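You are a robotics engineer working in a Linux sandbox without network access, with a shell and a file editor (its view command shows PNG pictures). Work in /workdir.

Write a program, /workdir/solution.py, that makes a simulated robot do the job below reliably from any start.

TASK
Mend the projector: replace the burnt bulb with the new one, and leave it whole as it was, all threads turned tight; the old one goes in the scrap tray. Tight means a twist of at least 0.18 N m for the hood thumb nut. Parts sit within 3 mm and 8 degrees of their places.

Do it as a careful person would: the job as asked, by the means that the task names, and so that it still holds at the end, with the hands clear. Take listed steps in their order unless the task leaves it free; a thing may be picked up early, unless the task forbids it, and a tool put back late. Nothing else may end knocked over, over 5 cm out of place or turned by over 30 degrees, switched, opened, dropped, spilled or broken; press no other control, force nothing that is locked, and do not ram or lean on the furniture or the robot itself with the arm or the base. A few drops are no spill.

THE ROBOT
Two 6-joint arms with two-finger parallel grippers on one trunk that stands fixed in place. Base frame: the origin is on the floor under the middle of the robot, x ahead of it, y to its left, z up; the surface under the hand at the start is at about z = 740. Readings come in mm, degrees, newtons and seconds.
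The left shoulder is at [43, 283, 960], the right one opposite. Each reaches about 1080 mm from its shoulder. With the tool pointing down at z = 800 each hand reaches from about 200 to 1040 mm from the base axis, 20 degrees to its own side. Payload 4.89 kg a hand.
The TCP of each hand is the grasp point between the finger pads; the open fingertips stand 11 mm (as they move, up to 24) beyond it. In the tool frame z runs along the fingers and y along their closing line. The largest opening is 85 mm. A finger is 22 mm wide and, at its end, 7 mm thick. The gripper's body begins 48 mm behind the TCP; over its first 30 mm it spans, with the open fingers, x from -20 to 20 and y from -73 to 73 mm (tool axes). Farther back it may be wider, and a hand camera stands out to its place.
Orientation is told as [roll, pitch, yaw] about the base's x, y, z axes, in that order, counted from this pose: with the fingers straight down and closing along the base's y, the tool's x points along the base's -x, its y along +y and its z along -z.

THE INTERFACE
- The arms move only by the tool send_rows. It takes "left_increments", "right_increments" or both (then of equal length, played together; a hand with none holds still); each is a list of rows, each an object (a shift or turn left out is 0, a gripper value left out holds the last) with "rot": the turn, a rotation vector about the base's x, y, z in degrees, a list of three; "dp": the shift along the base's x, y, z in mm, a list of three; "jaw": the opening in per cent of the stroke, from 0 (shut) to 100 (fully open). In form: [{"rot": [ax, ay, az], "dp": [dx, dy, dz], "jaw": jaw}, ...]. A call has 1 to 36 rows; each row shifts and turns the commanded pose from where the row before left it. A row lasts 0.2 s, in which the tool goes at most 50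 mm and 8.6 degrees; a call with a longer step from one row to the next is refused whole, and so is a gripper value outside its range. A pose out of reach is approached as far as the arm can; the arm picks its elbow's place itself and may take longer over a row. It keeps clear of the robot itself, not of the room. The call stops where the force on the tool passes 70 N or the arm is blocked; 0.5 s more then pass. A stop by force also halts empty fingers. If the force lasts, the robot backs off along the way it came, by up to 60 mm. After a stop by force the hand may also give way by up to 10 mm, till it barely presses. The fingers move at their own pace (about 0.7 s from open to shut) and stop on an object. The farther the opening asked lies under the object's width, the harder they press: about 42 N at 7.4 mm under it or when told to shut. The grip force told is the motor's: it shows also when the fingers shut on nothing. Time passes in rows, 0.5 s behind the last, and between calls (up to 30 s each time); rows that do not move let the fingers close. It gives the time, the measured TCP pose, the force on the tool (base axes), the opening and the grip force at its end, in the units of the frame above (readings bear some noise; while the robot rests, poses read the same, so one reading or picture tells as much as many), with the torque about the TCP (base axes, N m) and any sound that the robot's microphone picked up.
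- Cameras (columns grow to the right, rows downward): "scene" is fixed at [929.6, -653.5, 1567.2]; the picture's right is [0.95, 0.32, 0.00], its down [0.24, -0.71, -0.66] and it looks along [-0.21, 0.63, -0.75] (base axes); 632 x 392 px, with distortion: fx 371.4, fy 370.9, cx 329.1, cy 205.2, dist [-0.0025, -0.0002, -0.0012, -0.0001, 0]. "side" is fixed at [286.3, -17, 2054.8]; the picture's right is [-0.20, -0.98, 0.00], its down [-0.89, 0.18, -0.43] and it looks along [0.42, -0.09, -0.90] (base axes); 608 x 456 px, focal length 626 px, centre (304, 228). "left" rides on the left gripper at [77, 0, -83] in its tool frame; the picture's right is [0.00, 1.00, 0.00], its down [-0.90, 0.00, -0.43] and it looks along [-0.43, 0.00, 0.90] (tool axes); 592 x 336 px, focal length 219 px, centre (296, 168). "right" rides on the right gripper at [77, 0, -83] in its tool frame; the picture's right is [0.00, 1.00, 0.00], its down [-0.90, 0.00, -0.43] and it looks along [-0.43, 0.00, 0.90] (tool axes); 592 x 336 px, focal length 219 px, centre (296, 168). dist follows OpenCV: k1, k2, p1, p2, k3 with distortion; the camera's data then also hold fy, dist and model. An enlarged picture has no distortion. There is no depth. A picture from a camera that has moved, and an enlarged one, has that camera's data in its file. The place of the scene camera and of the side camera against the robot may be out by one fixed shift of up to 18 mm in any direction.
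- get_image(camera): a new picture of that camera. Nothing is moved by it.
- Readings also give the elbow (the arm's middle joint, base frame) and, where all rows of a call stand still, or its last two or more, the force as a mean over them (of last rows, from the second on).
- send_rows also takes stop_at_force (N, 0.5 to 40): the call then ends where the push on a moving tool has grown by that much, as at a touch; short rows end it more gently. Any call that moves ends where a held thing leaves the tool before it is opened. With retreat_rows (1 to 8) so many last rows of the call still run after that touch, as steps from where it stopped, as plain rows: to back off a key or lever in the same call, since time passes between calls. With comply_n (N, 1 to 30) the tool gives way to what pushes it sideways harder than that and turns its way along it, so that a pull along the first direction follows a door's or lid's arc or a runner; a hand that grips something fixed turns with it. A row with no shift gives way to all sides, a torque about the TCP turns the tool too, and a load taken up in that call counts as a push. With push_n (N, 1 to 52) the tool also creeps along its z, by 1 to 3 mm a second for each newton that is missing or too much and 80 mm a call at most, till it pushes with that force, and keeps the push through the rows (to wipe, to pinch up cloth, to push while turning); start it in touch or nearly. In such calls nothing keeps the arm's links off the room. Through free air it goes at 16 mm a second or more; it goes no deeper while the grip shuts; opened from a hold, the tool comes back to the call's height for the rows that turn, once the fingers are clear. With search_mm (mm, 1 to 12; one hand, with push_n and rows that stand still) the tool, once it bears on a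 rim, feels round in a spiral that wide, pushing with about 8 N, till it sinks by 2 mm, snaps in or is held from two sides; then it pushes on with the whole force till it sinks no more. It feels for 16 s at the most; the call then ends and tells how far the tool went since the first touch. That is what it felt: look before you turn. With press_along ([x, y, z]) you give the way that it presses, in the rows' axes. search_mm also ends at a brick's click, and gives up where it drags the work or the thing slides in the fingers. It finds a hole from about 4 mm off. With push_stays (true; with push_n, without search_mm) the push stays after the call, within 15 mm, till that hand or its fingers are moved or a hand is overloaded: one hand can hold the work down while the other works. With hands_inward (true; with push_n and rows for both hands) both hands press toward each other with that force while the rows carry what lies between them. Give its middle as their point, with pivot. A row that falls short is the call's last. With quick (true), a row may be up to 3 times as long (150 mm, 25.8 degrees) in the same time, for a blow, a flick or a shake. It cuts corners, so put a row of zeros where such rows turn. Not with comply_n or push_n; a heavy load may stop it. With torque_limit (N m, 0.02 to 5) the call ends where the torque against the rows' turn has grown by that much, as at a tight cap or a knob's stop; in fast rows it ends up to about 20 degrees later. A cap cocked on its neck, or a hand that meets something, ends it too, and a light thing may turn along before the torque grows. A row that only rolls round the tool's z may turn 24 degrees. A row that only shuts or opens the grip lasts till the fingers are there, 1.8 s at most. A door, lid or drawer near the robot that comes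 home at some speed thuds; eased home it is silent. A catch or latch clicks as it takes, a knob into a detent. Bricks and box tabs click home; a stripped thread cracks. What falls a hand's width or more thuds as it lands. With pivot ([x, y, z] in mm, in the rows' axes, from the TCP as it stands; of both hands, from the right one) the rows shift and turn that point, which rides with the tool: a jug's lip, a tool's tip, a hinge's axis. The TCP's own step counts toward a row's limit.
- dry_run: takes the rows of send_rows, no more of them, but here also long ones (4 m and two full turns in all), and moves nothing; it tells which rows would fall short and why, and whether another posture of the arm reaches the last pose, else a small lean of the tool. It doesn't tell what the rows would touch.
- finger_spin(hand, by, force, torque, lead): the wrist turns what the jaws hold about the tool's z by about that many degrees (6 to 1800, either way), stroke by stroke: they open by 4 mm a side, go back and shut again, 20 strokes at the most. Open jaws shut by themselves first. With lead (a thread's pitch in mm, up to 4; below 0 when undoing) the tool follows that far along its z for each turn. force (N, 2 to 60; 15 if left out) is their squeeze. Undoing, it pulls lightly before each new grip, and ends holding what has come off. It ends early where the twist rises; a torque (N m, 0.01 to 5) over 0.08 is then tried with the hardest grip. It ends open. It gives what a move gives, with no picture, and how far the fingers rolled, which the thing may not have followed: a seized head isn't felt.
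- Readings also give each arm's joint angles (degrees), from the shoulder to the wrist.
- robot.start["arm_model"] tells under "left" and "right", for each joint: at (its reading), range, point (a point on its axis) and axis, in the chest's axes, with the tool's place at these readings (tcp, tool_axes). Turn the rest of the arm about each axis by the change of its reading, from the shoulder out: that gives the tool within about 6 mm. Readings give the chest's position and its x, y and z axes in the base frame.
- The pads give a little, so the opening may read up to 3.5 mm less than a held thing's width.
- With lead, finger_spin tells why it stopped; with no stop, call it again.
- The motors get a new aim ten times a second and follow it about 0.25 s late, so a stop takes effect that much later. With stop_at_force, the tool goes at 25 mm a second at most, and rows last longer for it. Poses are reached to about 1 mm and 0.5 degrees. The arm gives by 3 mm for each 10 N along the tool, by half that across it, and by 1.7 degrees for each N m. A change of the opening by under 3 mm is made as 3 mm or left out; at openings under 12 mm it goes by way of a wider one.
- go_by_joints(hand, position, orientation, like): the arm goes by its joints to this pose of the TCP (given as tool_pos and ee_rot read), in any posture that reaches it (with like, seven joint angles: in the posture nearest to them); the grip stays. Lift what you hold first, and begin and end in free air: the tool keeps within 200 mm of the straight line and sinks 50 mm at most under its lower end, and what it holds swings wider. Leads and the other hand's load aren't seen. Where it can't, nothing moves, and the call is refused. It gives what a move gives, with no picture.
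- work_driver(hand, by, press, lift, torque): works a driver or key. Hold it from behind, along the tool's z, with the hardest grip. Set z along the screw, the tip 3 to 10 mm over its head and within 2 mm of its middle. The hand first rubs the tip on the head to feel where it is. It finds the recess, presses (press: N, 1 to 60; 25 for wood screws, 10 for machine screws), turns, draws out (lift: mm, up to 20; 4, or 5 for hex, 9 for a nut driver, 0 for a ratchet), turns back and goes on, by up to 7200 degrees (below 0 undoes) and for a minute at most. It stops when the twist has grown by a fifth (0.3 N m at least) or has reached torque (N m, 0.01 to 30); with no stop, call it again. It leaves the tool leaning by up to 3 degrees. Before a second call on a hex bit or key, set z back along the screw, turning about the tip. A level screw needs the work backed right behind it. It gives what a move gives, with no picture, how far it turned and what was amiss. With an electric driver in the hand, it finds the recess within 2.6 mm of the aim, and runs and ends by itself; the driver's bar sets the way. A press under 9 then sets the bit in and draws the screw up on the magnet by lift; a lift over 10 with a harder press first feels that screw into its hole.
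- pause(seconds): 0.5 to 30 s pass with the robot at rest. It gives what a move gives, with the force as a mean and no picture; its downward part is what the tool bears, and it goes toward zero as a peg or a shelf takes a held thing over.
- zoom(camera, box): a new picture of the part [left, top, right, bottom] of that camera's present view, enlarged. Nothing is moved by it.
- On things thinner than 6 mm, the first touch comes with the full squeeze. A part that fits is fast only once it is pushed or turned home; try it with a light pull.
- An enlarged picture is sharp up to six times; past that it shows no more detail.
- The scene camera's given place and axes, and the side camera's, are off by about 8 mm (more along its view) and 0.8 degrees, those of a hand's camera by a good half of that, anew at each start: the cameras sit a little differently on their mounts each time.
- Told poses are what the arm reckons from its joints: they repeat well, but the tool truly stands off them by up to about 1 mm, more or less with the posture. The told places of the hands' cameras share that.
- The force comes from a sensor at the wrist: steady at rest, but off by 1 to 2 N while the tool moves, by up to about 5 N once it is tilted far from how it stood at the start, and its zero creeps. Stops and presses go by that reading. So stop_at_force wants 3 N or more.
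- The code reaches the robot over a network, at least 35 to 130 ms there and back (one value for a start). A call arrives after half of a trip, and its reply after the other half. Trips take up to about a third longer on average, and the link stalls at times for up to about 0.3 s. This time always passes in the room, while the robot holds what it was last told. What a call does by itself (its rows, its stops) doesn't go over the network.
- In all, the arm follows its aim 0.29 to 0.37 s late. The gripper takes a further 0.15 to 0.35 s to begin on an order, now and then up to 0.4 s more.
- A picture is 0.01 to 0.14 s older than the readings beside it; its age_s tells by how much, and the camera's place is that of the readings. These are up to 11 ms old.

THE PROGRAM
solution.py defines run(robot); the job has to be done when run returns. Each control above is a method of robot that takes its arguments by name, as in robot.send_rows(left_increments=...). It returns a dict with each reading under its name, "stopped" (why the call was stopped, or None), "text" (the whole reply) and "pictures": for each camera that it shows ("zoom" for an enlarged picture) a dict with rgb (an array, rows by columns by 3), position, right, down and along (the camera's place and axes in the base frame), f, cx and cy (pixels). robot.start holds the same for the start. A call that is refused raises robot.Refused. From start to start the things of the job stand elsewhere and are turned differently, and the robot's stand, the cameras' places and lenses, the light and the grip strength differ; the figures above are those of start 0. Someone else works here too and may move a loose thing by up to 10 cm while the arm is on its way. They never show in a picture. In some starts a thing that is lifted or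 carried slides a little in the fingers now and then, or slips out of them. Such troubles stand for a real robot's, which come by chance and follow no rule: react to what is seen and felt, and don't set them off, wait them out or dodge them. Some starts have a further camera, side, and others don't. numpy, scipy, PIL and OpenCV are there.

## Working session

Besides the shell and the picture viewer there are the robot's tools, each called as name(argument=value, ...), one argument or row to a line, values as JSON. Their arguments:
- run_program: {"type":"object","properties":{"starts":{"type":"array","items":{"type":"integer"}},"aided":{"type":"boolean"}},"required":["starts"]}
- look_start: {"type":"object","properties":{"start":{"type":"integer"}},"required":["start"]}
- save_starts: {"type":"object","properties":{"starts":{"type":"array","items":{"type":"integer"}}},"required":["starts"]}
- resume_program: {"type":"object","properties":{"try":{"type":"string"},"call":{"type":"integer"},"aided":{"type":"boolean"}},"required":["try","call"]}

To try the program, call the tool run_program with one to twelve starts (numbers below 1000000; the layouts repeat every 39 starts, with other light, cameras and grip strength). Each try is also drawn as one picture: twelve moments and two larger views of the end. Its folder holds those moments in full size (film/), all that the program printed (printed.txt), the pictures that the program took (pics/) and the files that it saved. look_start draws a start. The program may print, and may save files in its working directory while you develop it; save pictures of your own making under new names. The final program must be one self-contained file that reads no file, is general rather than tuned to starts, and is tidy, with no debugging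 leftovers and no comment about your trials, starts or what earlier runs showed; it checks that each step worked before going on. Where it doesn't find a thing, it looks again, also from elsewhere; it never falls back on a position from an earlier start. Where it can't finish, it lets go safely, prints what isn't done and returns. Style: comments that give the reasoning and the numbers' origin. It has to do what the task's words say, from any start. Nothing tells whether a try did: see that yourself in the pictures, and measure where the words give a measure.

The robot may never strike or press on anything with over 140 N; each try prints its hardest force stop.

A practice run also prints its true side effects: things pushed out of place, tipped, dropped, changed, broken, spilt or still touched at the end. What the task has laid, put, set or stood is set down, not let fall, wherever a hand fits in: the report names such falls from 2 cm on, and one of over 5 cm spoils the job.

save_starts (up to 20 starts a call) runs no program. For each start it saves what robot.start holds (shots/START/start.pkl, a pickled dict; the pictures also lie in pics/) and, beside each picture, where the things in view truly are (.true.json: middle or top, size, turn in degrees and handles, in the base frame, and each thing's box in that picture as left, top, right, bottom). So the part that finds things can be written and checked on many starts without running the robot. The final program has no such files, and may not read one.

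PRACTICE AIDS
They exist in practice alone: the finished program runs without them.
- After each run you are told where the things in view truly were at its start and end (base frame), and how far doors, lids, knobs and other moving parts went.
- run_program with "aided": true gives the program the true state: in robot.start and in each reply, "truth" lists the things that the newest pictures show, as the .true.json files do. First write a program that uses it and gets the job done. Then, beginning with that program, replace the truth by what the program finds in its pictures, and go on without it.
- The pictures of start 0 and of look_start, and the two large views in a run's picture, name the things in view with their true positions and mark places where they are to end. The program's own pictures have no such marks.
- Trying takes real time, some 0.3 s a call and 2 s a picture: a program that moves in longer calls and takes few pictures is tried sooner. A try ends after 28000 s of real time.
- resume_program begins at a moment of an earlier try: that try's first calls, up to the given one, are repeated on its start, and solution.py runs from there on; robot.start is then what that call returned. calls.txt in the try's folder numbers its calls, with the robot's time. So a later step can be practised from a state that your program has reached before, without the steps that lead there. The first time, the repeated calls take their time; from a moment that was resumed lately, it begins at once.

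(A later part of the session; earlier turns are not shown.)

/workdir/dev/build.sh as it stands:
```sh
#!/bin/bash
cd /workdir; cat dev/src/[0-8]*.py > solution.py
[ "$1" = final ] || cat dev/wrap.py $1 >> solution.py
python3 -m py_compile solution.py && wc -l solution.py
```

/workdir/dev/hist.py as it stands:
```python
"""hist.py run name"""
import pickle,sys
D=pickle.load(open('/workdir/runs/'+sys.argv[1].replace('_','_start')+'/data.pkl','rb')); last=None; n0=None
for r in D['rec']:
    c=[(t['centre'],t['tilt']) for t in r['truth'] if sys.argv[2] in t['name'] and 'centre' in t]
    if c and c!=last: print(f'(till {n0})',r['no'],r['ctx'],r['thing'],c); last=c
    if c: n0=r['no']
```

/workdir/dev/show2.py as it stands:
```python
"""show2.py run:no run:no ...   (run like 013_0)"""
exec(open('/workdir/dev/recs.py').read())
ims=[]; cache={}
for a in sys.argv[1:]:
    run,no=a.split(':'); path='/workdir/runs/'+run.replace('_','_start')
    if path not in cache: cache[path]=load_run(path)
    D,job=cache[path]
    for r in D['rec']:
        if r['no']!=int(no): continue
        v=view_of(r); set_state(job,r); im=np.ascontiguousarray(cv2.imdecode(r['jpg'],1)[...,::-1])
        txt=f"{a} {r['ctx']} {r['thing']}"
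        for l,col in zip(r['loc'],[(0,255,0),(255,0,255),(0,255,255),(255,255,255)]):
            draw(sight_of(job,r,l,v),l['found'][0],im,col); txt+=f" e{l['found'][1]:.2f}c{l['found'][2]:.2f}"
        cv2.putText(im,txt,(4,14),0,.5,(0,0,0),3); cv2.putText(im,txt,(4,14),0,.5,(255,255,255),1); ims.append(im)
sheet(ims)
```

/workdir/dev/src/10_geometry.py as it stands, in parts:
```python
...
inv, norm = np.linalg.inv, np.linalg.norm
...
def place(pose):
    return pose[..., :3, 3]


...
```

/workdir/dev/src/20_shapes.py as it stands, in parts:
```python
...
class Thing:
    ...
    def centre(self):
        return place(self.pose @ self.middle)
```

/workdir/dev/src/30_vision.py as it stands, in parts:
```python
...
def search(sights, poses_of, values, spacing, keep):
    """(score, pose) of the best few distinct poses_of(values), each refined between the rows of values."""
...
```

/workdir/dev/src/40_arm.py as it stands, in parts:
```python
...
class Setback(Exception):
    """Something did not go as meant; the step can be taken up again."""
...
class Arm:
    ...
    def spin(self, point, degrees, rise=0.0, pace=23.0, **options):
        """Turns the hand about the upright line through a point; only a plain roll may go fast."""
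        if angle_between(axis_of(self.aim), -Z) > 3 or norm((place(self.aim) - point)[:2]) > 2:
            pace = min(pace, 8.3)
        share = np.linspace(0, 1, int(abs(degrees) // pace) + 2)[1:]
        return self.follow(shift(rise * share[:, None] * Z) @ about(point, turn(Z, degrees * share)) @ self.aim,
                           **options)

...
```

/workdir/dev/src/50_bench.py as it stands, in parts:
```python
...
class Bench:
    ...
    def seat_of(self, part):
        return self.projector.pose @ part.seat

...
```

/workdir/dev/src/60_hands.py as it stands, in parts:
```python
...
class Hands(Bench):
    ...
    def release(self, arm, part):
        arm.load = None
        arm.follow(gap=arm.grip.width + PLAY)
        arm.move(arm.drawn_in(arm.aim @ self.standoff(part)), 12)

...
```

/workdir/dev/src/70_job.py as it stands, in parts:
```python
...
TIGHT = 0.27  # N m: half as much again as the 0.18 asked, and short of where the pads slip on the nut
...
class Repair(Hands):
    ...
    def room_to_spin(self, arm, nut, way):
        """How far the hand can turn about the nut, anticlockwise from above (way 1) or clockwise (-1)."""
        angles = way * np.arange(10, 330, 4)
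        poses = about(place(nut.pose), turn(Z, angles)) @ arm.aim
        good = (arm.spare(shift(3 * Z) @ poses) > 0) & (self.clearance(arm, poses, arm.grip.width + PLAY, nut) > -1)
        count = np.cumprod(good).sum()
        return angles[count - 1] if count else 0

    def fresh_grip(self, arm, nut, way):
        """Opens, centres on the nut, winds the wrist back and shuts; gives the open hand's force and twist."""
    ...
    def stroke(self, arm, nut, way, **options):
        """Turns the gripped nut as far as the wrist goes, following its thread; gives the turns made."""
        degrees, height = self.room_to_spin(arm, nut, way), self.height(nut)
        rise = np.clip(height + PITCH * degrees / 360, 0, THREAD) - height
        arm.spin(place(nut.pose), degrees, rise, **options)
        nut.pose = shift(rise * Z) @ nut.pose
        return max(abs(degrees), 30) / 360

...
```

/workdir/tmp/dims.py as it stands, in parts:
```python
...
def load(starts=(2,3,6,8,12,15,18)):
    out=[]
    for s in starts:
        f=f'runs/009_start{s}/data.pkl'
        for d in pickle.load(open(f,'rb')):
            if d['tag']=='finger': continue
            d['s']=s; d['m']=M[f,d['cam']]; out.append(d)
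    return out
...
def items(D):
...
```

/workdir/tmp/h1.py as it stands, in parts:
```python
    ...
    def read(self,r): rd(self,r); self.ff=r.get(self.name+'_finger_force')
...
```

run_program(
  starts=[83,5,44,122,161,78,80,94],
  aided=true,
)

```text
start 83: the program ran to its end; ended at 173 s after 110 calls; force stops 0; side effects: none; picture: runs/018_start83/film.png
truly, at the start (base frame, mm): lamp hood middle [830.0, 102.0, 830.0], turned -90.0 degrees; new bulb middle [693.0, 38.0, 752.0], turned -135.0 degrees; hood thumb nut middle [854.0, 156.0, 876.0], turned -90.0 degrees; hood thumb nut middle [806.0, 48.0, 876.0], turned -90.0 degrees; scrap tray top [836.0, -230.0, 744.0], turned -118.0 degrees; scrap tray middle [836.0, -230.0, 754.0], turned -118.0 degrees
truly, at the end (base frame, mm): lamp hood middle [830.0, 102.0, 830.0], turned -90.0 degrees; new bulb middle [693.0, 38.0, 752.0], turned -135.0 degrees; hood thumb nut middle [854.0, 156.0, 876.0], turned -81.0 degrees; hood thumb nut middle [806.0, 48.0, 876.0], turned -75.0 degrees; scrap tray top [836.0, -230.0, 744.0], turned -118.0 degrees
125:ff 30.3 undo 2 6 -1 0 3 12 8 15 5 7 | 126:ff0 42.0 25.2 | 161:ff 42.3 undo 6 10 16 13 12 9 7 -1 -3 2 | 162:ff0 41.9 25.9

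start 5: the program ran to its end; ended at 148 s after 98 calls; force stops 0; side effects: none; picture: runs/018_start5/film.png
truly, at the start (base frame, mm): lamp hood middle [830.0, 102.0, 830.0], turned -90.0 degrees; new bulb middle [693.0, 38.0, 752.0], turned -135.0 degrees; hood thumb nut middle [854.0, 156.0, 876.0], turned -90.0 degrees; hood thumb nut middle [806.0, 48.0, 876.0], turned -90.0 degrees; scrap tray top [836.0, -230.0, 744.0], turned -118.0 degrees; projector body middle [830.0, 40.0, 809.0], turned -90.0 degrees
truly, at the end (base frame, mm): lamp hood middle [830.0, 102.0, 830.0], turned -90.0 degrees; new bulb middle [693.0, 38.0, 752.0], turned -135.0 degrees; hood thumb nut middle [854.0, 156.0, 876.0], turned -81.0 degrees; hood thumb nut middle [806.0, 48.0, 876.0], turned -76.0 degrees; scrap tray top [836.0, -230.0, 744.0], turned -118.0 degrees
102:ff 42.2 undo 3 3 9 0 4 -10 12 1 6 -3 | 104:ff0 42.0 25.2 | 136:ff 42.0 undo 21 7 2 19 7 2 1 -3 0 2 | 138:ff0 41.8 26.0

start 44: the program ran to its end; ended at 159 s after 99 calls; force stops 0; side effects: none; picture: runs/018_start44/film.png
truly, at the start (base frame, mm): lamp hood middle [830.0, 102.0, 830.0], turned -90.0 degrees; new bulb middle [693.0, 38.0, 752.0], turned -135.0 degrees; hood thumb nut middle [854.0, 156.0, 876.0], turned -90.0 degrees; hood thumb nut middle [806.0, 48.0, 876.0], turned -90.0 degrees; scrap tray top [836.0, -230.0, 744.0], turned -118.0 degrees
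truly, at the end (base frame, mm): lamp hood middle [830.0, 102.0, 830.0], turned -90.0 degrees; new bulb middle [693.0, 38.0, 752.0], turned -135.0 degrees; hood thumb nut middle [854.0, 156.0, 876.0], turned -81.0 degrees; hood thumb nut middle [806.0, 48.0, 876.0], turned -75.0 degrees; scrap tray top [836.0, -230.0, 744.0], turned -118.0 degrees
111:ff 41.5 undo 13 2 -2 4 -5 1 2 2 -1 0 | 112:ff0 41.8 25.3 | 147:ff 43.3 undo 9 14 9 3 8 7 0 -3 3 2 | 148:ff0 42.7 26.0

start 122: the program ran to its end; ended at 157 s after 98 calls; force stops 0; side effects: none; picture: runs/018_start122/film.png
truly, at the start (base frame, mm): lamp hood middle [830.0, 102.0, 830.0], turned -90.0 degrees; new bulb middle [693.0, 38.0, 752.0], turned -135.0 degrees; hood thumb nut middle [854.0, 156.0, 876.0], turned -90.0 degrees; hood thumb nut middle [806.0, 48.0, 876.0], turned -90.0 degrees; scrap tray top [836.0, -230.0, 744.0], turned -118.0 degrees; scrap tray middle [836.0, -230.0, 754.0], turned -118.0 degrees; projector body middle [830.0, 40.0, 809.0], turned -90.0 degrees
truly, at the end (base frame, mm): lamp hood middle [830.0, 102.0, 830.0], turned -90.0 degrees; new bulb middle [693.0, 38.0, 752.0], turned -135.0 degrees; hood thumb nut middle [854.0, 156.0, 876.0], turned -81.0 degrees; hood thumb nut middle [806.0, 48.0, 876.0], turned -76.0 degrees; scrap tray top [836.0, -230.0, 744.0], turned -118.0 degrees
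108:ff 37.8 undo 15 0 -3 0 8 4 9 4 -2 7 | 110:ff0 38.6 25.2 | 145:ff 39.9 undo 18 17 8 14 6 2 4 1 2 4 | 146:ff0 39.5 26.0

start 161: the program ran to its end; ended at 169 s after 103 calls; force stops 0; side effects: none; picture: runs/018_start161/film.png
truly, at the start (base frame, mm): lamp hood middle [830.0, 102.0, 830.0], turned -90.0 degrees; new bulb middle [693.0, 38.0, 752.0], turned -135.0 degrees; hood thumb nut middle [854.0, 156.0, 876.0], turned -90.0 degrees; hood thumb nut middle [806.0, 48.0, 876.0], turned -90.0 degrees; scrap tray top [836.0, -230.0, 744.0], turned -118.0 degrees; projector body middle [830.0, 40.0, 809.0], turned -90.0 degrees
truly, at the end (base frame, mm): lamp hood middle [830.0, 102.0, 830.0], turned -90.0 degrees; new bulb middle [693.0, 38.0, 752.0], turned -135.0 degrees; hood thumb nut middle [854.0, 156.0, 876.0], turned -81.0 degrees; hood thumb nut middle [806.0, 48.0, 876.0], turned -75.0 degrees; scrap tray top [836.0, -230.0, 744.0], turned -118.0 degrees
118:ff 44.8 undo 7 7 11 -5 -1 10 11 14 13 4 | 119:ff0 44.6 25.2 | 156:ff 46.0 undo 3 6 4 3 3 2 0 8 -6 2 | 157:ff0 46.4 25.8

start 78: the program ran to its end; ended at 172 s after 108 calls; force stops 0; side effects: none; picture: runs/018_start78/film.png
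truly, at the start (base frame, mm): lamp hood middle [830.0, 52.0, 830.0], turned -90.0 degrees; new bulb middle [671.0, -256.0, 752.0], turned -125.0 degrees; hood thumb nut middle [854.0, 106.0, 876.0], turned -90.0 degrees; hood thumb nut middle [806.0, -2.0, 876.0], turned -90.0 degrees; scrap tray top [950.0, -316.0, 744.0], turned -68.0 degrees
truly, at the end (base frame, mm): lamp hood middle [830.0, 52.0, 830.0], turned -90.0 degrees; new bulb middle [671.0, -256.0, 752.0], turned -125.0 degrees; hood thumb nut middle [854.0, 106.0, 876.0], turned -85.0 degrees; hood thumb nut middle [806.0, -2.0, 876.0], turned -74.0 degrees; scrap tray top [950.0, -316.0, 744.0], turned -68.0 degrees
123:ff 34.4 undo 12 12 16 10 2 9 -2 3 13 2 | 124:ff0 43.2 25.2 | 159:ff 43.2 undo 14 12 12 15 9 11 3 0 -4 1 | 161:ff0 43.5 25.5

start 80: the program ran to its end; ended at 153 s after 98 calls; force stops 0; side effects: none; picture: runs/018_start80/film.png
truly, at the start (base frame, mm): lamp hood middle [830.0, 152.0, 830.0], turned -90.0 degrees; new bulb middle [670.0, 15.0, 752.0], turned 66.0 degrees; hood thumb nut middle [854.0, 206.0, 876.0], turned -90.0 degrees; hood thumb nut middle [806.0, 98.0, 876.0], turned -90.0 degrees; scrap tray top [858.0, -272.0, 744.0], turned -61.0 degrees
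truly, at the end (base frame, mm): lamp hood middle [830.0, 152.0, 830.0], turned -90.0 degrees; new bulb middle [670.0, 15.0, 752.0], turned 66.0 degrees; hood thumb nut middle [854.0, 206.0, 876.0], turned -79.0 degrees; hood thumb nut middle [806.0, 98.0, 876.0], turned -85.0 degrees; scrap tray top [858.0, -272.0, 744.0], turned -61.0 degrees
105:ff 39.6 undo 7 9 14 13 12 11 17 14 3 8 | 107:ff0 39.1 24.8 | 141:ff 38.4 undo 9 18 22 12 3 11 4 5 10 5 | 142:ff0 38.2 25.2

start 94: the program ran to its end; ended at 149 s after 97 calls; force stops 0; side effects: none; picture: runs/018_start94/film.png
truly, at the start (base frame, mm): lamp hood middle [780.0, 252.0, 830.0], turned -90.0 degrees; new bulb middle [643.0, 69.0, 752.0], turned 178.0 degrees; hood thumb nut middle [804.0, 306.0, 876.0], turned -90.0 degrees; hood thumb nut middle [756.0, 198.0, 876.0], turned -90.0 degrees; scrap tray top [890.0, -167.0, 744.0], turned -68.0 degrees; projector body middle [780.0, 190.0, 809.0], turned -90.0 degrees
truly, at the end (base frame, mm): lamp hood middle [780.0, 252.0, 830.0], turned -90.0 degrees; new bulb middle [643.0, 69.0, 752.0], turned 178.0 degrees; hood thumb nut middle [804.0, 306.0, 876.0], turned -73.0 degrees; hood thumb nut middle [756.0, 198.0, 876.0], turned -79.0 degrees; scrap tray top [890.0, -167.0, 744.0], turned -68.0 degrees
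102:ff 43.7 undo 14 9 5 7 12 7 9 6 2 3 | 104:ff0 43.7 25.3 | 138:ff 43.0 undo -4 -1 3 13 17 8 0 -2 -4 -6 | 139:ff0 43.6 24.8
```

```bash
cd /workdir && python3 - <<'EOF'
import re,glob
for f in sorted(glob.glob('runs/01[567]_*/log.txt')):
    L=open(f).read().split('\n')
    for i,l in enumerate(L):
        if 'is turned to' in l:
            j=i-1; seq=[]
            while 'torque_limit' not in L[j]: j-=1
            for k in range(j,i):
                m=re.search(r'\] \[(.*?)\] F \[(.*?)\] Tz (\S+)',L[k]); seq.append((float(m[1].split()[2]),float(m[3]),m[2].split()))
            print(f[5:-8].replace('start',''),' '.join(f'{(seq[0][0]-a+180)%360-180:.0f}:{t*100:.0f}' for a,t,_ in seq),'F',*seq[-1][2])
EOF
```

```text
015_0 0:-22 1:21 3:20 5:21 7:29 F 0.5 0.2 -0.2
015_0 0:-7 2:8 3:7 5:5 7:11 9:19 11:15 13:22 15:24 17:17 19:31 F 6.4 -3.7 -0.8
015_10 0:-20 1:19 3:24 5:25 7:22 9:27 11:36 F 1.2 1.1 0.3
015_10 0:-38 0:14 2:20 4:31 F 0.9 0.8 0.5
015_11 0:-24 1:15 3:20 5:25 7:25 9:32 F -1.1 1.3 0.8
015_11 0:-21 1:15 3:21 5:19 7:19 9:27 11:35 F 0.7 0.1 0.3
015_12 0:-10 2:9 4:8 6:14 7:8 9:16 11:18 13:18 15:26 17:27 F -0.3 0. 0.
015_12 0:-30 1:22 3:30 F 1.2 -0.7 -0.1
015_13 0:-5 1:11 3:-4 5:15 7:15 9:17 11:20 13:18 15:26 17:26 19:27 21:31 F -0.5 0.9 1.8
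015_13 0:-36 0:15 2:20 4:25 6:31 F -0.9 0.6 1.1
015_14 0:-9 1:5 3:17 5:11 7:17 9:22 11:25 13:22 15:27 17:29 F 0.7 -0.2 -0.2
015_14 0:-21 1:18 3:23 5:34 F 0.9 -0.6 0.4
015_15 0:-34 0:18 2:27 F 1. -0.2 -0.4
015_15 0:-33 0:22 2:28 F -0.9 -0.5 0.2
015_17 0:-10 2:10 4:9 5:14 7:15 9:18 11:19 13:20 15:24 17:29 F 0.9 0.2 -0.7
015_17 0:-22 1:24 3:21 5:29 F 1.1 -0.1 -1.
015_6 0:-38 0:15 2:19 4:27 6:30 F -1.5 1.3 0.8
015_6 0:-23 1:17 3:19 4:29 F 0.7 0.8 0.2
015_7 0:-31 0:16 3:19 4:25 F -0.6 0.3 1.4
015_7 0:-30 0:27 F 0.4 0.3 0.9
015_8 0:-4 0:28 2:35 F 0.7 1.2 -0.5
015_8 0:-16 1:8 3:10 5:10 7:10 9:0 11:8 13:15 15:15 17:15 19:17 21:25 23:24 25:36 F 1.9 0.5 0.2
016_40 0:-38 1:16 3:19 5:32 F 0.5 0.1 -0.2
016_40 0:-34 1:19 3:22 5:36 F 1.2 0.8 0.2
016_41 0:-39 -0:16 2:14 3:31 F -0.8 0.3 1.3
016_41 0:-37 -0:18 1:17 3:30 F 0.6 -0.1 0.9
016_42 0:-29 1:22 3:28 5:30 F -1.1 -0.7 1.
016_42 0:-9 1:20 3:15 5:23 7:26 9:34 F 0.4 -0.4 0.8
016_43 0:-7 1:28 F 0.9 0.4 0.2
016_43 0:-22 1:19 3:22 5:20 7:22 9:31 F 1.1 0.4 0.6
016_45 0:-33 1:19 3:18 5:32 F 1.6 0.3 0.2
016_45 0:-28 1:24 3:20 5:30 F 0.1 0.6 1.1
016_47 0:-27 1:19 3:23 4:31 F -0.9 0.3 0.7
016_47 0:-13 1:12 3:12 5:11 7:7 9:10 11:8 13:19 15:17 17:25 19:20 21:26 23:24 25:29 F -0.7 0.5 0.3
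016_51 0:-11 2:11 3:14 5:12 7:18 9:21 11:22 13:19 15:20 17:29 19:33 F 1.6 -0.5 -0.3
016_51 0:-36 1:17 3:25 5:25 6:34 F 2.4 -0.1 0.1
016_55 0:-37 1:19 2:20 5:19 6:40 F 1.3 -1.2 -1.1
016_55 0:-13 1:25 F -0.5 -0.7 -1.4
016_57 0:-30 1:8 3:34 F 0.3 0.5 0.5
016_57 0:-18 1:22 3:25 5:30 7:34 F -0.8 -0.1 0.9
016_58 0:-32 1:20 3:26 5:36 F 1.1 -0.8 0.1
016_58 0:-19 1:19 3:29 F 0.2 -3.6 0.4
017_79 0:-24 1:18 3:22 5:27 F 0.4 0.3 0.4
017_79 0:-38 1:1 2:22 4:29 F 2.2 -0.7 0.7
017_80 0:-12 1:30 F -0.9 0. 1.2
017_80 0:-16 1:17 3:23 5:22 7:22 9:25 11:30 F 1.2 0.3 -0.1
017_82 0:-25 0:27 2:30 F 1.1 -0.1 0.4
017_82 0:-19 1:17 3:28 4:25 7:28 8:37 F 1.1 -0.1 0.6
017_83 0:-21 1:19 3:16 5:24 7:24 9:25 11:29 F 0.4 0. 0.5
017_83 0:-22 1:17 3:25 5:28 F 1.1 0.2 0.1
017_84 0:-3 1:14 3:37 F 2.1 -0.5 -0.1
017_84 0:-23 1:19 3:20 5:17 7:30 F 1.4 0.6 0.1
017_86 0:-12 1:25 3:21 5:20 7:24 9:18 11:15 13:-1 15:8 17:8 19:0 21:2 23:11 25:21 27:32 F -0.9 -0.5 0.4
017_86 0:-20 0:23 3:23 4:25 7:31 F 1.3 -0.7 0.
017_87 0:-35 1:19 2:19 4:30 F 0.5 -0.8 0.1
017_87 0:-39 1:15 2:23 5:29 F -1.7 -0.5 0.9
017_92 0:-13 1:24 3:26 5:24 7:23 9:19 11:25 13:12 15:18 17:13 19:9 22:-1 23:-5 25:16 27:17 29:27 F -1.3 -0.4 0.9
017_92 0:-32 1:16 3:25 5:32 F 0. -0.9 0.9
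017_94 0:-11 1:4 3:5 5:5 7:16 9:15 11:19 13:25 15:23 17:24 19:31 F -1. 1.1 2.
017_94 0:-36 0:16 3:14 5:27 F 1.1 0.7 1.9
```

```bash
cd /workdir && cat > tmp/h2.py <<'EOF'
def hook(S,L):
    rd=Arm.read
    def read(self,r): rd(self,r); self.ff=r.get(self.name+'_finger_force'); L('ff',self.ff)
    Arm.read=read
    st={'n':0,'ff':[]}
    sh=Repair.shut
    def shut(self,arm,part): sh(self,arm,part); st['ff'].append(round(arm.ff))
    Repair.shut=shut
    def angle(arm,nut):
        arm.robot.get_image(camera=arm.name)
        t=min([t for t in S['truth'] if 'nut' in t['name']],key=lambda t:norm(t['centre']-nut.centre()))
        return round([v for k,v in t.items() if 'turn' in k or 'yaw' in k][0])
    def unscrew(self,arm,nut):
        out=[]
        for c in range(3):
            for k in range(2):
                self.fresh_grip(arm,nut,1); self.stroke(arm,nut,1,still=0); out.append(f'u{angle(arm,nut)}')
            _,zero=self.fresh_grip(arm,nut,-1)
            for k in range(4):
                self.stroke(arm,nut,-1,pace=11.5,torque_limit=0.2)
                if 'torque' in arm.stopped: break
                _,zero=self.fresh_grip(arm,nut,-1)
            out.append(f's{angle(arm,nut)}')
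            for i in range(60):
                if not self.room_to_spin(arm,nut,-1): _,zero=self.fresh_grip(arm,nut,-1)
                arm.spin(place(nut.pose),-2)
                if arm.torque[2]-zero>TIGHT: break
            out.append(f'T{angle(arm,nut)}/{i+1}'); nut.pose=self.seat_of(nut)
        print(*out,'ff',min(st['ff']),max(st['ff']),st['ff'][:3]); st['ff']=[]
        self.release(arm,nut); st['n']+=1
        if st['n']==2: self.done=True
        self.parts[-2:]=self.parts[-2:][::-1]
        raise Setback('x')
    Repair.unscrew=unscrew
    import builtins
    globals()['print']=lambda *a: builtins.print(' '.join(map(str,a))) if 'Not done' not in str(a[0]) and 'Setback: x' not in str(a[0]) else None
EOF
dev/build.sh tmp/h2.py; python3 - <<'EOF'
import pickle
D=pickle.load(open('/workdir/runs/018_start83/data.pkl','rb')); print([t for t in D['rec'][-1]['truth'] if 'nut' in t['name']][0])
EOF
```

```text
1816 solution.py
{'name': 'hood thumb nut', 'centre': [854.0, 156.0, 876.0], 'size': [26.0, 26.0, 18.0], 'yaw': -81.0, 'tilt': 0, 'foot_top_z': [867.0, 885.0]}
```

run_program(
  starts=[83,78,80,86,92,122],
  aided=true,
)

```text
start 83: the program ran to its end; ended at 470 s after 226 calls; force stops 0; side effects: none; picture: runs/019_start83/film.png
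truly, at the start (base frame, mm): lamp hood middle [830.0, 102.0, 830.0], turned -90.0 degrees; new bulb middle [693.0, 38.0, 752.0], turned -135.0 degrees; hood thumb nut middle [854.0, 156.0, 876.0], turned -90.0 degrees; hood thumb nut middle [806.0, 48.0, 876.0], turned -90.0 degrees; scrap tray top [836.0, -230.0, 744.0], turned -118.0 degrees; scrap tray middle [836.0, -230.0, 754.0], turned -118.0 degrees
truly, at the end (base frame, mm): lamp hood middle [830.0, 102.0, 830.0], turned -90.0 degrees; new bulb middle [693.0, 38.0, 752.0], turned -135.0 degrees; hood thumb nut middle [854.0, 156.0, 876.0], turned -96.0 degrees; hood thumb nut middle [806.0, 48.0, 876.0], turned -95.0 degrees; scrap tray top [836.0, -230.0, 744.0], turned -118.0 degrees
270:u-129 u-163 s-94 T-95/1 u-132 u-166 s-92 T-95/2 u-133 u-167 s-95 T-96/1 ff 34 43 [43, 35, 35] | 459:u-124 u-158 s-89 T-96/10 u-138 u-172 s-94 T-95/2 u-139 u-173 s-95 T-95/2 ff 34 42 [36, 34, 35]

start 78: the program ran to its end; ended at 537 s after 264 calls; force stops 0; side effects: none; picture: runs/019_start78/film.png
truly, at the start (base frame, mm): lamp hood middle [830.0, 52.0, 830.0], turned -90.0 degrees; new bulb middle [671.0, -256.0, 752.0], turned -125.0 degrees; hood thumb nut middle [854.0, 106.0, 876.0], turned -90.0 degrees; hood thumb nut middle [806.0, -2.0, 876.0], turned -90.0 degrees; scrap tray top [950.0, -316.0, 744.0], turned -68.0 degrees
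truly, at the end (base frame, mm): lamp hood middle [830.0, 52.0, 830.0], turned -90.0 degrees; new bulb middle [671.0, -256.0, 752.0], turned -125.0 degrees; hood thumb nut middle [854.0, 106.0, 876.0], turned -98.0 degrees; hood thumb nut middle [806.0, -2.0, 876.0], turned -96.0 degrees; scrap tray top [950.0, -316.0, 744.0], turned -68.0 degrees
334:u-124 u-158 s-90 T-97/13 u-135 u-168 s-95 T-96/1 u-133 u-168 s-94 T-98/17 ff 31 44 [44, 43, 36] | 526:u-124 u-158 s-88 T-97/9 u-145 u-179 s-93 T-96/3 u-142 u-176 s-93 T-96/3 ff 35 43 [36, 35, 35]

start 80: the program ran to its end; ended at 504 s after 239 calls; force stops 0; side effects: none; picture: runs/019_start80/film.png
truly, at the start (base frame, mm): lamp hood middle [830.0, 152.0, 830.0], turned -90.0 degrees; new bulb middle [670.0, 15.0, 752.0], turned 66.0 degrees; hood thumb nut middle [854.0, 206.0, 876.0], turned -90.0 degrees; hood thumb nut middle [806.0, 98.0, 876.0], turned -90.0 degrees; scrap tray top [858.0, -272.0, 744.0], turned -61.0 degrees
truly, at the end (base frame, mm): lamp hood middle [830.0, 152.0, 830.0], turned -90.0 degrees; new bulb middle [670.0, 15.0, 752.0], turned 66.0 degrees; hood thumb nut middle [854.0, 206.0, 876.0], turned -97.0 degrees; hood thumb nut middle [806.0, 98.0, 876.0], turned -94.0 degrees; scrap tray top [858.0, -272.0, 744.0], turned -61.0 degrees
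288:u-126 u-160 s-92 T-95/2 u-129 u-163 s-92 T-93/1 u-127 u-161 s-90 T-97/16 ff 32 40 [40, 33, 33] | 493:u-124 u-158 s-90 T-95/11 u-135 u-169 s-94 T-95/2 u-133 u-167 s-94 T-94/1 ff 32 41 [41, 40, 33]

start 86: the program ran to its end; ended at 511 s after 246 calls; force stops 0; side effects: none; picture: runs/019_start86/film.png
truly, at the start (base frame, mm): lamp hood middle [780.0, 202.0, 830.0], turned -90.0 degrees; new bulb middle [673.0, -143.0, 752.0], turned 28.0 degrees; hood thumb nut middle [804.0, 256.0, 876.0], turned -90.0 degrees; hood thumb nut middle [756.0, 148.0, 876.0], turned -90.0 degrees; scrap tray top [896.0, -181.0, 744.0], turned -61.0 degrees; projector body middle [780.0, 140.0, 809.0], turned -90.0 degrees
truly, at the end (base frame, mm): lamp hood middle [780.0, 202.0, 830.0], turned -90.0 degrees; new bulb middle [673.0, -143.0, 752.0], turned 28.0 degrees; hood thumb nut middle [804.0, 256.0, 876.0], turned -96.0 degrees; hood thumb nut middle [756.0, 148.0, 876.0], turned -97.0 degrees; scrap tray top [896.0, -181.0, 744.0], turned -61.0 degrees
290:u-124 u-158 s-89 T-96/4 u-130 u-164 s-89 T-96/4 u-130 u-164 s-89 T-96/4 ff 37 46 [40, 37, 40] | 501:u-130 u-164 s-94 T-98/15 u-134 u-168 s-93 T-94/1 u-131 u-165 s-94 T-97/2 ff 36 50 [42, 45, 44]

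start 92: the program ran to its end; ended at 506 s after 229 calls; force stops 0; side effects: none; picture: runs/019_start92/film.png
truly, at the start (base frame, mm): lamp hood middle [730.0, 102.0, 830.0], turned -90.0 degrees; new bulb middle [570.0, 82.0, 752.0], turned -94.0 degrees; hood thumb nut middle [754.0, 156.0, 876.0], turned -90.0 degrees; hood thumb nut middle [706.0, 48.0, 876.0], turned -90.0 degrees; scrap tray top [843.0, -238.0, 744.0], turned -97.0 degrees; projector body middle [730.0, 40.0, 809.0], turned -90.0 degrees; scrap tray middle [843.0, -238.0, 754.0], turned -97.0 degrees
truly, at the end (base frame, mm): lamp hood middle [730.0, 102.0, 830.0], turned -90.0 degrees; new bulb middle [570.0, 82.0, 752.0], turned -94.0 degrees; hood thumb nut middle [754.0, 156.0, 876.0], turned -98.0 degrees; hood thumb nut middle [706.0, 48.0, 876.0], turned -96.0 degrees; scrap tray top [843.0, -238.0, 744.0], turned -97.0 degrees
281:u-129 u-163 s-94 T-97/2 u-133 u-166 s-93 T-97/2 u-133 u-168 s-94 T-98/3 ff 40 49 [49, 48, 48] | 494:u-124 u-158 s-88 T-93/5 u-128 u-162 s-90 T-95/9 u-139 u-173 s-95 T-96/2 ff 40 50 [40, 40, 40]

start 122: the program ran to its end; ended at 470 s after 217 calls; force stops 0; side effects: none; picture: runs/019_start122/film.png
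truly, at the start (base frame, mm): lamp hood middle [830.0, 102.0, 830.0], turned -90.0 degrees; new bulb middle [693.0, 38.0, 752.0], turned -135.0 degrees; hood thumb nut middle [854.0, 156.0, 876.0], turned -90.0 degrees; hood thumb nut middle [806.0, 48.0, 876.0], turned -90.0 degrees; scrap tray top [836.0, -230.0, 744.0], turned -118.0 degrees; scrap tray middle [836.0, -230.0, 754.0], turned -118.0 degrees; projector body middle [830.0, 40.0, 809.0], turned -90.0 degrees
truly, at the end (base frame, mm): lamp hood middle [830.0, 102.0, 830.0], turned -90.0 degrees; new bulb middle [693.0, 38.0, 752.0], turned -135.0 degrees; hood thumb nut middle [854.0, 156.0, 876.0], turned -95.0 degrees; hood thumb nut middle [806.0, 48.0, 876.0], turned -95.0 degrees; scrap tray top [836.0, -230.0, 744.0], turned -118.0 degrees
272:u-129 u-163 s-93 T-95/1 u-130 u-164 s-92 T-93/1 u-130 u-164 s-94 T-95/1 ff 31 40 [39, 31, 32] | 458:u-124 u-158 s-89 T-95/9 u-139 u-173 s-94 T-94/1 u-138 u-172 s-94 T-95/2 ff 32 39 [33, 32, 32]
```

```bash
cd /workdir && python3 dev/hist.py 017_90 'lamp hood' | tail -4; dev/lg 017_start90 340 540 | grep -v "plan .* None" | head -50; echo; python3 dev/hist.py 017_96 'lamp hood' | tail -6; dev/lg 017_start96 331 345 | head; dev/lg 017_start96 725 770 | grep -v "plan .* None"| head -24
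```

```text
(till None) 3 survey None [([730.0, 152.0, 830.0], 0)]
(till 109) 144 measure_hold thumb nut [([730.0, 152.0, 831.0], 0)]
(till 160) 163 measure_hold hood [([730.0, 152.0, 950.0], 0)]
(till 163) 171 seek hood [([513.0, 258.0, 787.0], 90)]
## 346 Setback: the hood slipped out of the fingers.
 346 > seek hood
 351 locate 174 [16. 16. 0. 0. 0. 8.5] -> [-0.1 0.1 0. 0. 0. 0.3] e0.96 c1.00
 351 < inspect hood True [570.1 265.1 787.1] tilt90 b-173 err [0.1 -0.1 0.1] truetilt 90
 351 < spot hood None [570.1 265.1 787.1] tilt90 b-173 err [0.1 -0.1 0.1] truetilt 90 cpu47.9
 351 > set_aside chimney
 351 <plan chimney left grip0 -> [660. 430. 740.1] tilt0 b1
 351 > take left chimney grip0w43
 405 locate 178 [15. 15. 0. 0. 0. 0.] -> [-0.1 0. 0. 0. 0. 0.] e0.97 c0.99
 405 < inspect chimney True [730.5 151.9 772.1] tilt0 b-0 err [0.5 -0.1 0.1] truetilt 0
 410 locate 181 [4. 4. 0. 0. 0. 0.] -> [0.2 0.1 0. 0. 0. 0.] e0.99 c1.00
 410 < inspect chimney True [730.6 152. 772.1] tilt0 b-0 err [0.6 0. 0.1] truetilt 0
 418 locate 184 [6. 1.4 9. 0. 0. 0.] -> [0.3 0.4 -0.4 0. 0. 0.] e0.95 c0.99
 418 < measure_hold chimney None [730.4 152.1 852.1] tilt0 b-0 err [0.4 0.1 0.1] truetilt 0
 418 > set_down left [660. 430. 740.1] tilt0 b1
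 425 locate 188 [6. 1.4 9. 0. 0. 0.] -> [-0.4 0. 0.5 0. 0. 0.] e0.93 c0.98
 425 < measure_hold chimney None [660.4 430.6 759.3] tilt0 b1 err [0.6 0.6 0.3] truetilt 0
 435 locate 194 [15. 15. 0. 0. 0. 0.] -> [0.1 -0.6 0. 0. 0. 0.] e0.89 c0.94
 435 < inspect chimney True [660.1 429.4 740.1] tilt0 b1 err [0.1 0.4 0.1] truetilt 0
 435 > scrap burnt bulb
 435 > set_aside burnt bulb right
 435 <plan burnt bulb left grip0 -> [460. 70. 740.1] tilt0 b-41
 435 > take left burnt bulb grip0w25
 443 locate 199 [15. 15. 0. 0. 0. 0.] -> [0.4 -0.1 0. 0. 0. 0.] e0.73 c0.89
 443 < inspect burnt bulb True [730.7 152.4 772.1] tilt0 b-0 err [0.7 0.4 0.1] truetilt 0
 449 locate 202 [4. 4. 0. 0. 0. 0.] -> [0. -0.3 0. 0. 0. 0.] e0.88 c0.88
 449 < inspect burnt bulb True [730.9 152.2 772.1] tilt0 b-0 err [0.9 0.2 0.1] truetilt 0
 451 > pull_out left
 459 locate 209 [6. 1.4 9. 0. 0. 0.] -> [0.9 0.1 -0.9 0. 0. 0.] e0.93 c0.86
 459 < measure_hold burnt bulb None [729.7 152.3 796.6] tilt0 b-0 err [-0.3 0.3 0.6] truetilt 0
 459 > set_down left [460. 70. 740.1] tilt0 b-41
## 463 DROP burnt bulb [540. 95. 851.]
## 470 Setback: the burnt bulb slipped out of the fingers.
 470 > seek burnt bulb
 476 locate 221 [8. 8. 0. 0. 0. 13.6] -> [-0.2 0.3 0. 0. 0. 0.1] e0.70 c0.97
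 476 < inspect burnt bulb False [540.1 104. 752.6] tilt90 b92 err [0. 0. -0.4] truetilt 90
 476 locate 222 [8. 8. 0. 0. 0. 13.6] -> [-10.2 0.6 0. 0. 0. 0.1] e0.74 c0.96
 476 < inspect burnt bulb False [540.1 114. 752.6] tilt90 b92 err [0. 10. -0.4] truetilt 90
 476 < spot burnt bulb None None true [([539.0, 138.0, 753.0], 90)] cpu7.7
 488 locate 228 [8. 8. 0. 0. 0. 13.6] -> [0.3 -0.6 0. 0. 0. -1.] e0.80 c0.99
 488 < inspect burnt bulb True [540.6 103.3 752.6] tilt90 b91 err [1.1 -0.7 -0.4] truetilt 90
 488 < spot burnt bulb None [540.6 103.3 752.6] tilt90 b91 err [1.1 -0.7 -0.4] truetilt 90 cpu9.3
 488 > scrap burnt bulb
 488 > set_aside burnt bulb right
 488 <plan hood right grip45 -> [510. -160. 740.1] tilt0 b173
 488 > take right hood grip45w36
 515 locate 234 [15. 15. 0. 0. 0. 8.] -> [1.7 -0.4 0. 0. 0. 0.4] e0.68 c0.98
 515 < inspect hood True [568.3 265.6 787.1] tilt90 b-172 err [-1.7 0. 0.1] truetilt 90
 518 locate 237 [4. 4. 0. 0. 0. 2.1] -> [-0.4 1.4 0. 0. 0. -0.4] e0.60 c0.98
 518 < inspect hood True [569. 263.8 787.1] tilt90 b-173 err [-1.1 -1.3 0.1] truetilt 90

(till 211) 220 seek burnt bulb [([621.0, 212.0, 797.0], 90)]
(till 365) 369 inspect hood [([652.0, 222.0, 796.0], 90)]
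(till 470) 474 inspect hood [([652.0, 221.0, 796.0], 90)]
(till 478) 482 inspect hood [([652.0, 220.0, 796.0], 90)]
(till 486) 490 inspect hood [([652.0, 219.0, 796.0], 90)]
(till 494) 498 inspect hood [([652.0, 217.0, 796.0], 90)]
## 331 Setback: the hood slipped out of the fingers.
 331 > seek hood
 336 locate 175 [16. 16. 0. 0. 0. 8.5] -> [1.1 2.2 0. 0. 0. -0.5] e0.53 c1.00
 336 locate 175 [16. 16. 8. 0. 12. 8.5] -> [-0.1 0.2 6.9 0. 0.2 -0.4] e0.72 c1.00
 336 < inspect hood False [674.9 228.4 786.9] tilt90 b-167 err [-2. 3. -9.1] truetilt 90 cpu5.5
 336 locate 176 [16. 16. 0. 0. 0. 8.5] -> [-0.4 -1.4 0. 0. 0. -0.2] e0.69 c1.00
 336 < inspect hood True [713.9 239.3 817.9] tilt90 b-166 err [37.1 13.5 21.9] truetilt 90
 336 < spot hood None [713.9 239.3 817.9] tilt90 b-166 err [37.1 13.5 21.9] truetilt 90 cpu52.6
 336 > set_aside chimney
 336 <plan chimney left grip0 -> [690. 410. 739.9] tilt0 b-1
 738 locate 369 [4. 4. 0. 0. 0. 2.1] -> [-3.7 -0.9 0. 0. 0. -1.3] e0.13 c0.48
 738 locate 369 [4. 4. 8. 0. 12. 2.1] -> [-0.9 -1. 14.2 -0.7 -39.3 2.2] e0.19 c1.00
 738 < inspect hood False [691.9 216. 815.2] tilt107 b-164 err [-13. -21.3 2.7] truetilt 90 cpu1.3
 742 locate 371 [15. 15. 0. 0. 0. 8.] -> [-20. 15.1 0. 0. 0. -3.7] e0.29 c0.86
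 742 locate 371 [15. 15. 8. 0. 12. 8.] -> [7.4 -7.6 6.3 0.2 22.3 8.9] e0.41 c0.99
 742 < inspect hood False [691.9 216. 815.2] tilt107 b-164 err [-13. -21.3 2.7] truetilt 90 cpu9.7
## 742 Setback: the hood is not where it was.
 742 > seek hood
 767 locate 380 [16. 16. 0. 0. 0. 8.5] -> [2. -0.7 0. 0. 0. -1.4] e0.59 c1.00
 767 locate 380 [16. 16. 8. 0. 12. 8.5] -> [-1. 0.8 5.9 0. -1.2 -1.4] e0.75 c1.00
 767 < inspect hood False [709.8 235. 786.9] tilt90 b-171 err [1. 4. -9.1] truetilt 90 cpu5.9
 767 locate 381 [16. 16. 0. 0. 0. 8.5] -> [1. 0.5 0. 0. 0. -1.8] e0.52 c1.00
 767 locate 381 [16. 16. 8. 0. 12. 8.5] -> [0.1 -0.9 5.4 0. 1.1 -1.8] e0.73 c1.00
 767 < inspect hood False [618.3 219.5 786.9] tilt90 b10 err [23. 7. -9.1] truetilt 90 cpu9.0
 767 < spot hood None None true [([652.0, 222.0, 796.0], 90)] cpu61.1
```

```bash
cd /workdir && dev/lg 017_start90 508 522 a | head -20; python3 dev/hist.py 017_96 'nut' | tail -4; python3 dev/show2.py 017_90:234 017_90:237 017_96:175 017_96:176 017_96:380 017_96:474; dev/lg 017_start78 364 1060 | grep -v "plan .* None" | grep "inspect\|seek\|##" | cut -c1-130 | awk 'NR<8 || /True|##|seek/' | head -30
```

```text
 511 . 231 r 30 [392.3 243.4 1069.9] [0. 45. -172.8] F [-0.1 1.1 2.1] Tz -0.12 g 85.1 
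 513 . 232 r 7 [392.2 243. 885.4] [-0.1 45. -172.9] F [0.4 1.2 3.1] Tz -0.1 g 85.1 
 515 . 233 r 3 [392.2 243. 885.4] [-0.1 45. -172.8] F [0.4 1.3 2.8] Tz -0.11 g 46.4 
 515 locate 234 [15. 15. 0. 0. 0. 8.] -> [1.7 -0.4 0. 0. 0. 0.4] e0.68 c0.98
 515 < inspect hood True [568.3 265.6 787.1] tilt90 b-172 err [-1.7 0. 0.1] truetilt 90
 517 . 235 r 1 [392.2 243. 885.4] [-0.1 45. -172.8] F [-0.1 1.4 2.8] Tz -0.13 g 46.4 
 518 . 236 r 23 {'stop_at_force': 5} [393.8 243.5 883.4] [-0.1 45. -172.8] F [-0.2 1.3 2.4] Tz -0.12 g 46.4 
 518 locate 237 [4. 4. 0. 0. 0. 2.1] -> [-0.4 1.4 0. 0. 0. -0.4] e0.60 c0.98
 518 < inspect hood True [569. 263.8 787.1] tilt90 b-173 err [-1.1 -1.3 0.1] truetilt 90
 520 . 238 r 4 [393.7 243.5 883.5] [-0.1 45. -172.8] F [0. 1. 2.6] Tz -0.09 g 46.4 
## 520 Setback: the hood is not between the fingers.
 520 > scrap burnt bulb
 520 < plan burnt bulb None [540.6 103.3 752.6] tilt90 b91 err [1.1 -0.7 -0.4] truetilt 90
 520 > set_aside burnt bulb right
 520 < plan burnt bulb None [540.6 103.3 752.6] tilt90 b91 err [1.1 -0.7 -0.4] truetilt 90
 520 < plan burnt bulb None [540.6 103.3 752.6] tilt90 b91 err [1.1 -0.7 -0.4] truetilt 90
 520 < plan burnt bulb None [540.6 103.3 752.6] tilt90 b91 err [1.1 -0.7 -0.4] truetilt 90
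 520 < plan burnt bulb None [540.6 103.3 752.6] tilt90 b91 err [1.1 -0.7 -0.4] truetilt 90
 520 < plan burnt bulb None [540.6 103.3 752.6] tilt90 b91 err [1.1 -0.7 -0.4] truetilt 90
 520 < plan burnt bulb None [540.6 103.3 752.6] tilt90 b91 err [1.1 -0.7 -0.4] truetilt 90
(till 470) 474 inspect hood [([800.0, 330.0, 749.0], 0), ([623.0, 130.0, 750.0], 6)]
(till 478) 482 inspect hood [([800.0, 330.0, 749.0], 0), ([623.0, 130.0, 749.0], 2)]
(till 486) 490 inspect hood [([800.0, 330.0, 749.0], 0), ([623.0, 129.0, 749.0], 0)]
(till 494) 498 inspect hood [([800.0, 330.0, 749.0], 0), ([623.0, 128.0, 749.0], 0)]
## 364 Setback: the hood slipped out of the fingers.
 364 > seek hood
 403 < inspect hood False [830.9 52. 772.7] tilt0 b0 err [27.9 -10. -39.8] truetilt 35 cpu23.8
 464 < inspect hood False [830.5 51.5 778.9] tilt0 b0 err [27.5 -10.5 -33.6] truetilt 35 cpu24.6
 526 < inspect hood False [957. 4. 854.6] tilt180 b3 err [154. -58. -72.9] truetilt 35 cpu9.6
 526 < inspect hood False [957. 4. 854.6] tilt180 b3 err [154. -58. -72.9] truetilt 35 cpu10.1
 597 < inspect hood False [852.4 199.3 853.6] tilt161 b88 err [50. 156. -70.8] truetilt 35 cpu8.4
 994 < inspect hood True [971.2 87. 843.5] tilt146 b7 err [200.2 28.7 -74.1] truetilt 35
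## 1045 Setback: the chimney is not where it was.
 1045 > seek chimney
## 1052 Setback: the left arm met something.
 1052 > seek chimney
```

View /workdir/tmp/show.png

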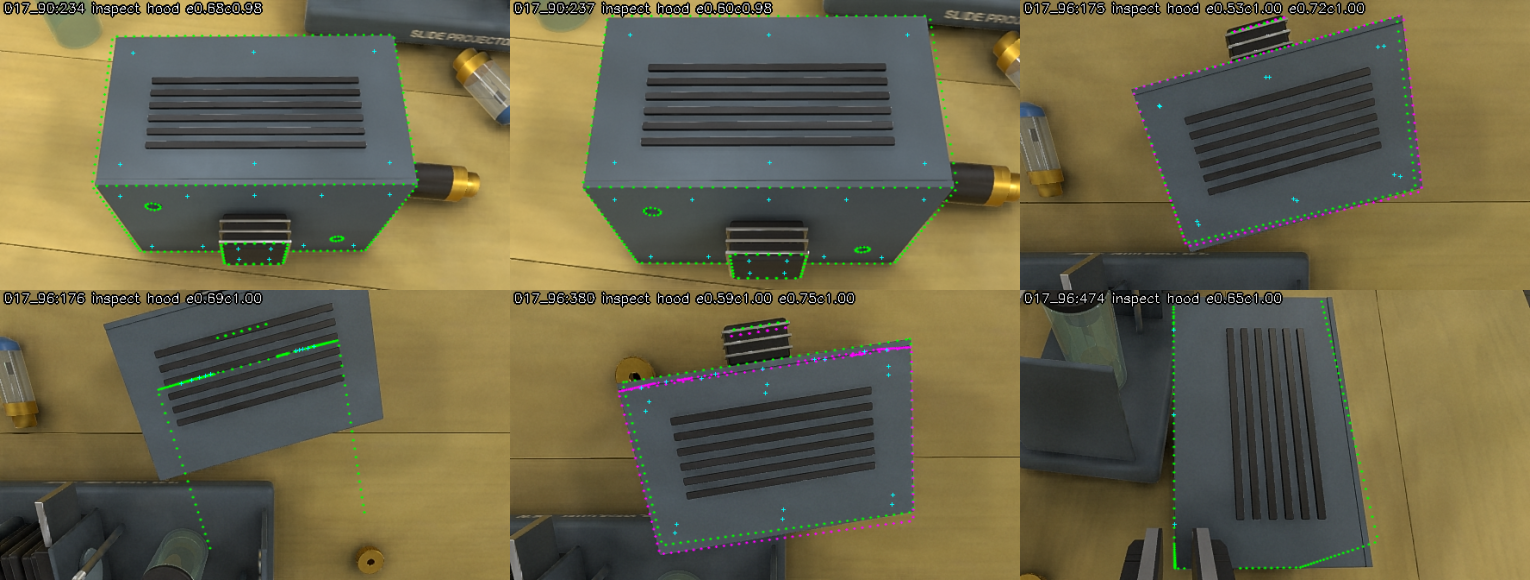

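```bash
cd /workdir && for s in 78 79 80 82 83 84 86 87 92 94; do echo -n "$s: "; python3 dev/hist.py 017_$s 'lamp hood' | grep "seek\|spot" | sed 's/.*\[(\[/[/' | head -3| tr '\n' ' '; grep "inspect hood\|take .* hood" runs/017_start$s/log.txt | grep -v "True \[.* 77[23]\.\|True \[.* 7[34][90]\." | sed 's/  */ /g; s/ err.*//' | cut -c1-70 | head -7 | tr '\n' ';'; echo; done; sed -n 236,237p runs/017_start90/calls.txt | cut -c1-400; dev/lg 017_start78 994 1053 a | grep -v "locate" | cut -c1-150
```

```text
78: [803.0, 62.0, 870.0], 35)] [803.0, 63.0, 871.0], 36)] [815.0, 86.0, 838.0], 10)]  333 > take left hood grip0w36; 403 < inspect hood False [830.9 52. 772.7] tilt0 b0; 464 < inspect hood False [830.5 51.5 778.9] tilt0 b0; 526 < inspect hood False [957. 4. 854.6] tilt180 b3; 526 < inspect hood False [957. 4. 854.6] tilt180 b3; 597 < inspect hood False [852.4 199.3 853.6] tilt161 b88; 597 < inspect hood False [852.1 198.3 853.6] tilt161 b87;
79: [710.0, 394.0, 797.0], 0)]  315 > take left hood grip0w36; 849 > take left hood grip0w36;
80: [830.0, 152.0, 831.0], 0)]  364 > take left hood grip0w36; 883 > take left hood grip0w36;
82: [853.0, 212.0, 870.0], 36)]  312 > take left hood grip0w36; 336 > take left hood grip0w33; 456 < inspect hood False [880. 202. 772.4] tilt0 b0; 456 < inspect hood False [852.3 333.9 853.8] tilt161 b-168; 541 < inspect hood False [880.9 201.4 772.4] tilt0 b0; 602 < inspect hood False [992.6 138.4 853.8] tilt161 b117; 602 < inspect hood False [993.8 134.5 853.8] tilt161 b118;
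83: [468.0, 102.0, 787.0], 90)]  649 > take left hood grip0w36; 690 < inspect hood False [901.5 78.2 786.3] tilt90 b-2; 690 < inspect hood False [901.6 77.5 786.3] tilt90 b-2; 757 < inspect hood True [409.8 90.5 786.3] tilt90 b10; 1183 > take left hood grip45w36; 1189 < inspect hood True [410.8 91.8 786.3] tilt90 b10; 1196 < inspect hood True [411.2 92. 786.3] tilt90 b10;
84: [636.0, 364.0, 797.0], 0)]  302 > take left hood grip0w36; 799 > take left hood grip0w36;
86: [613.0, 375.0, 797.0], 0)]  321 > take left hood grip0w36; 678 > take left hood grip0w36;
87: [618.0, 107.0, 797.0], 180)]  338 > take left hood grip0w36; 374 < inspect hood False [880.6 152.1 783.5] tilt0 b0; 448 < inspect hood True [617.5 107.2 854. ] tilt180 b179; 808 > take left hood grip135w3; 818 < inspect hood True [617.4 108.4 854. ] tilt180 b-1; 824 < inspect hood True [616.4 109.3 854. ] tilt180 b2; 848 < inspect hood True [701.4 438.2 817. ] tilt90 b-149;
92: [580.0, 215.0, 797.0], 0)]  317 > take left hood grip0w36; 1092 > take left hood grip0w36;
94: [586.0, 338.0, 787.0], 90)]  301 > take left hood grip0w36; 336 < inspect hood True [636.2 363.3 786.1] tilt90 b-154; 687 > take right hood grip45w36; 704 < inspect hood True [637.3 363.9 786.1] tilt90 b-153; 710 < inspect hood True [637.1 363.7 786.1] tilt90 b-154; 771 > take left hood grip0w36; 780 < inspect hood False [559.8 430. 740.1] tilt0 b-134;
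236 518.0 s send_rows
237 518.1 s zoom
 994 . 237 r 28 [679.3 -270.5 1149.] [0.1 -13.8 111.] F [0.6 0.2 0.1] Tz 0.02 g 85.3 
 994 < inspect hood True [971.2 87. 843.5] tilt146 b7 err [200.2 28.7 -74.1] truetilt 35
 994 < spot hood None [971.2 87. 843.5] tilt146 b7 err [200.2 28.7 -74.1] truetilt 35 cpu32.1
 994 > set_aside chimney
 994 <plan chimney left grip0 -> [650. 150. 739.6] tilt0 b-25
 994 > take left chimney grip0w43
 1031 . 241 r 18 [389.3 -559.8 1148.8] [-0.1 -0.1 0.1] F [0.2 0. 0.2] Tz 0.0 g 85.3 
 1032 . 242 r 4 [389.4 -560.1 1069.7] [-0.1 0. 0.1] F [0.2 -0.3 0.8] Tz 0.01 g 85.3 
 1037 . 243 l 19 [775.7 77.7 1149.7] [0. 0.4 15.1] F [0.8 -0.3 -0.1] Tz 0.03 g 84.8 
 1039 . 244 l 8 [824.7 53.9 945.2] [3.8 -2.1 16.7] F [-23.6 6.5 57.9] Tz 1.05 g 86.1 
 1045 . 245 l 3 [828.7 48. 931.4] [0.7 -1.1 15.7] F [-7.4 -5.5 32.8] Tz 0.42 g 58.0 
 1045 < inspect chimney False [830. 52.4 771.6] tilt0 b0 err [-1. 0.4 -0.4] truetilt 0 cpu5.6
## 1045 Setback: the chimney is not where it was.
 1045 > seek chimney
 1052 . 247 l 5 [830. 51.2 1020.7] [-0.2 -0.4 15.1] F [0.3 0. 0.2] Tz 0.01 g 54.1 row 3 (left hand): the held thing left the tool; the commanded p 
## 1052 Setback: the left arm met something.
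 1052 > seek chimney
 1053 . 248 l 3 [830. 51.3 1039.3] [-0.2 -0.3 15.1] F [0.5 -0.7 -0.2] Tz 0.01 g 53.6 
```

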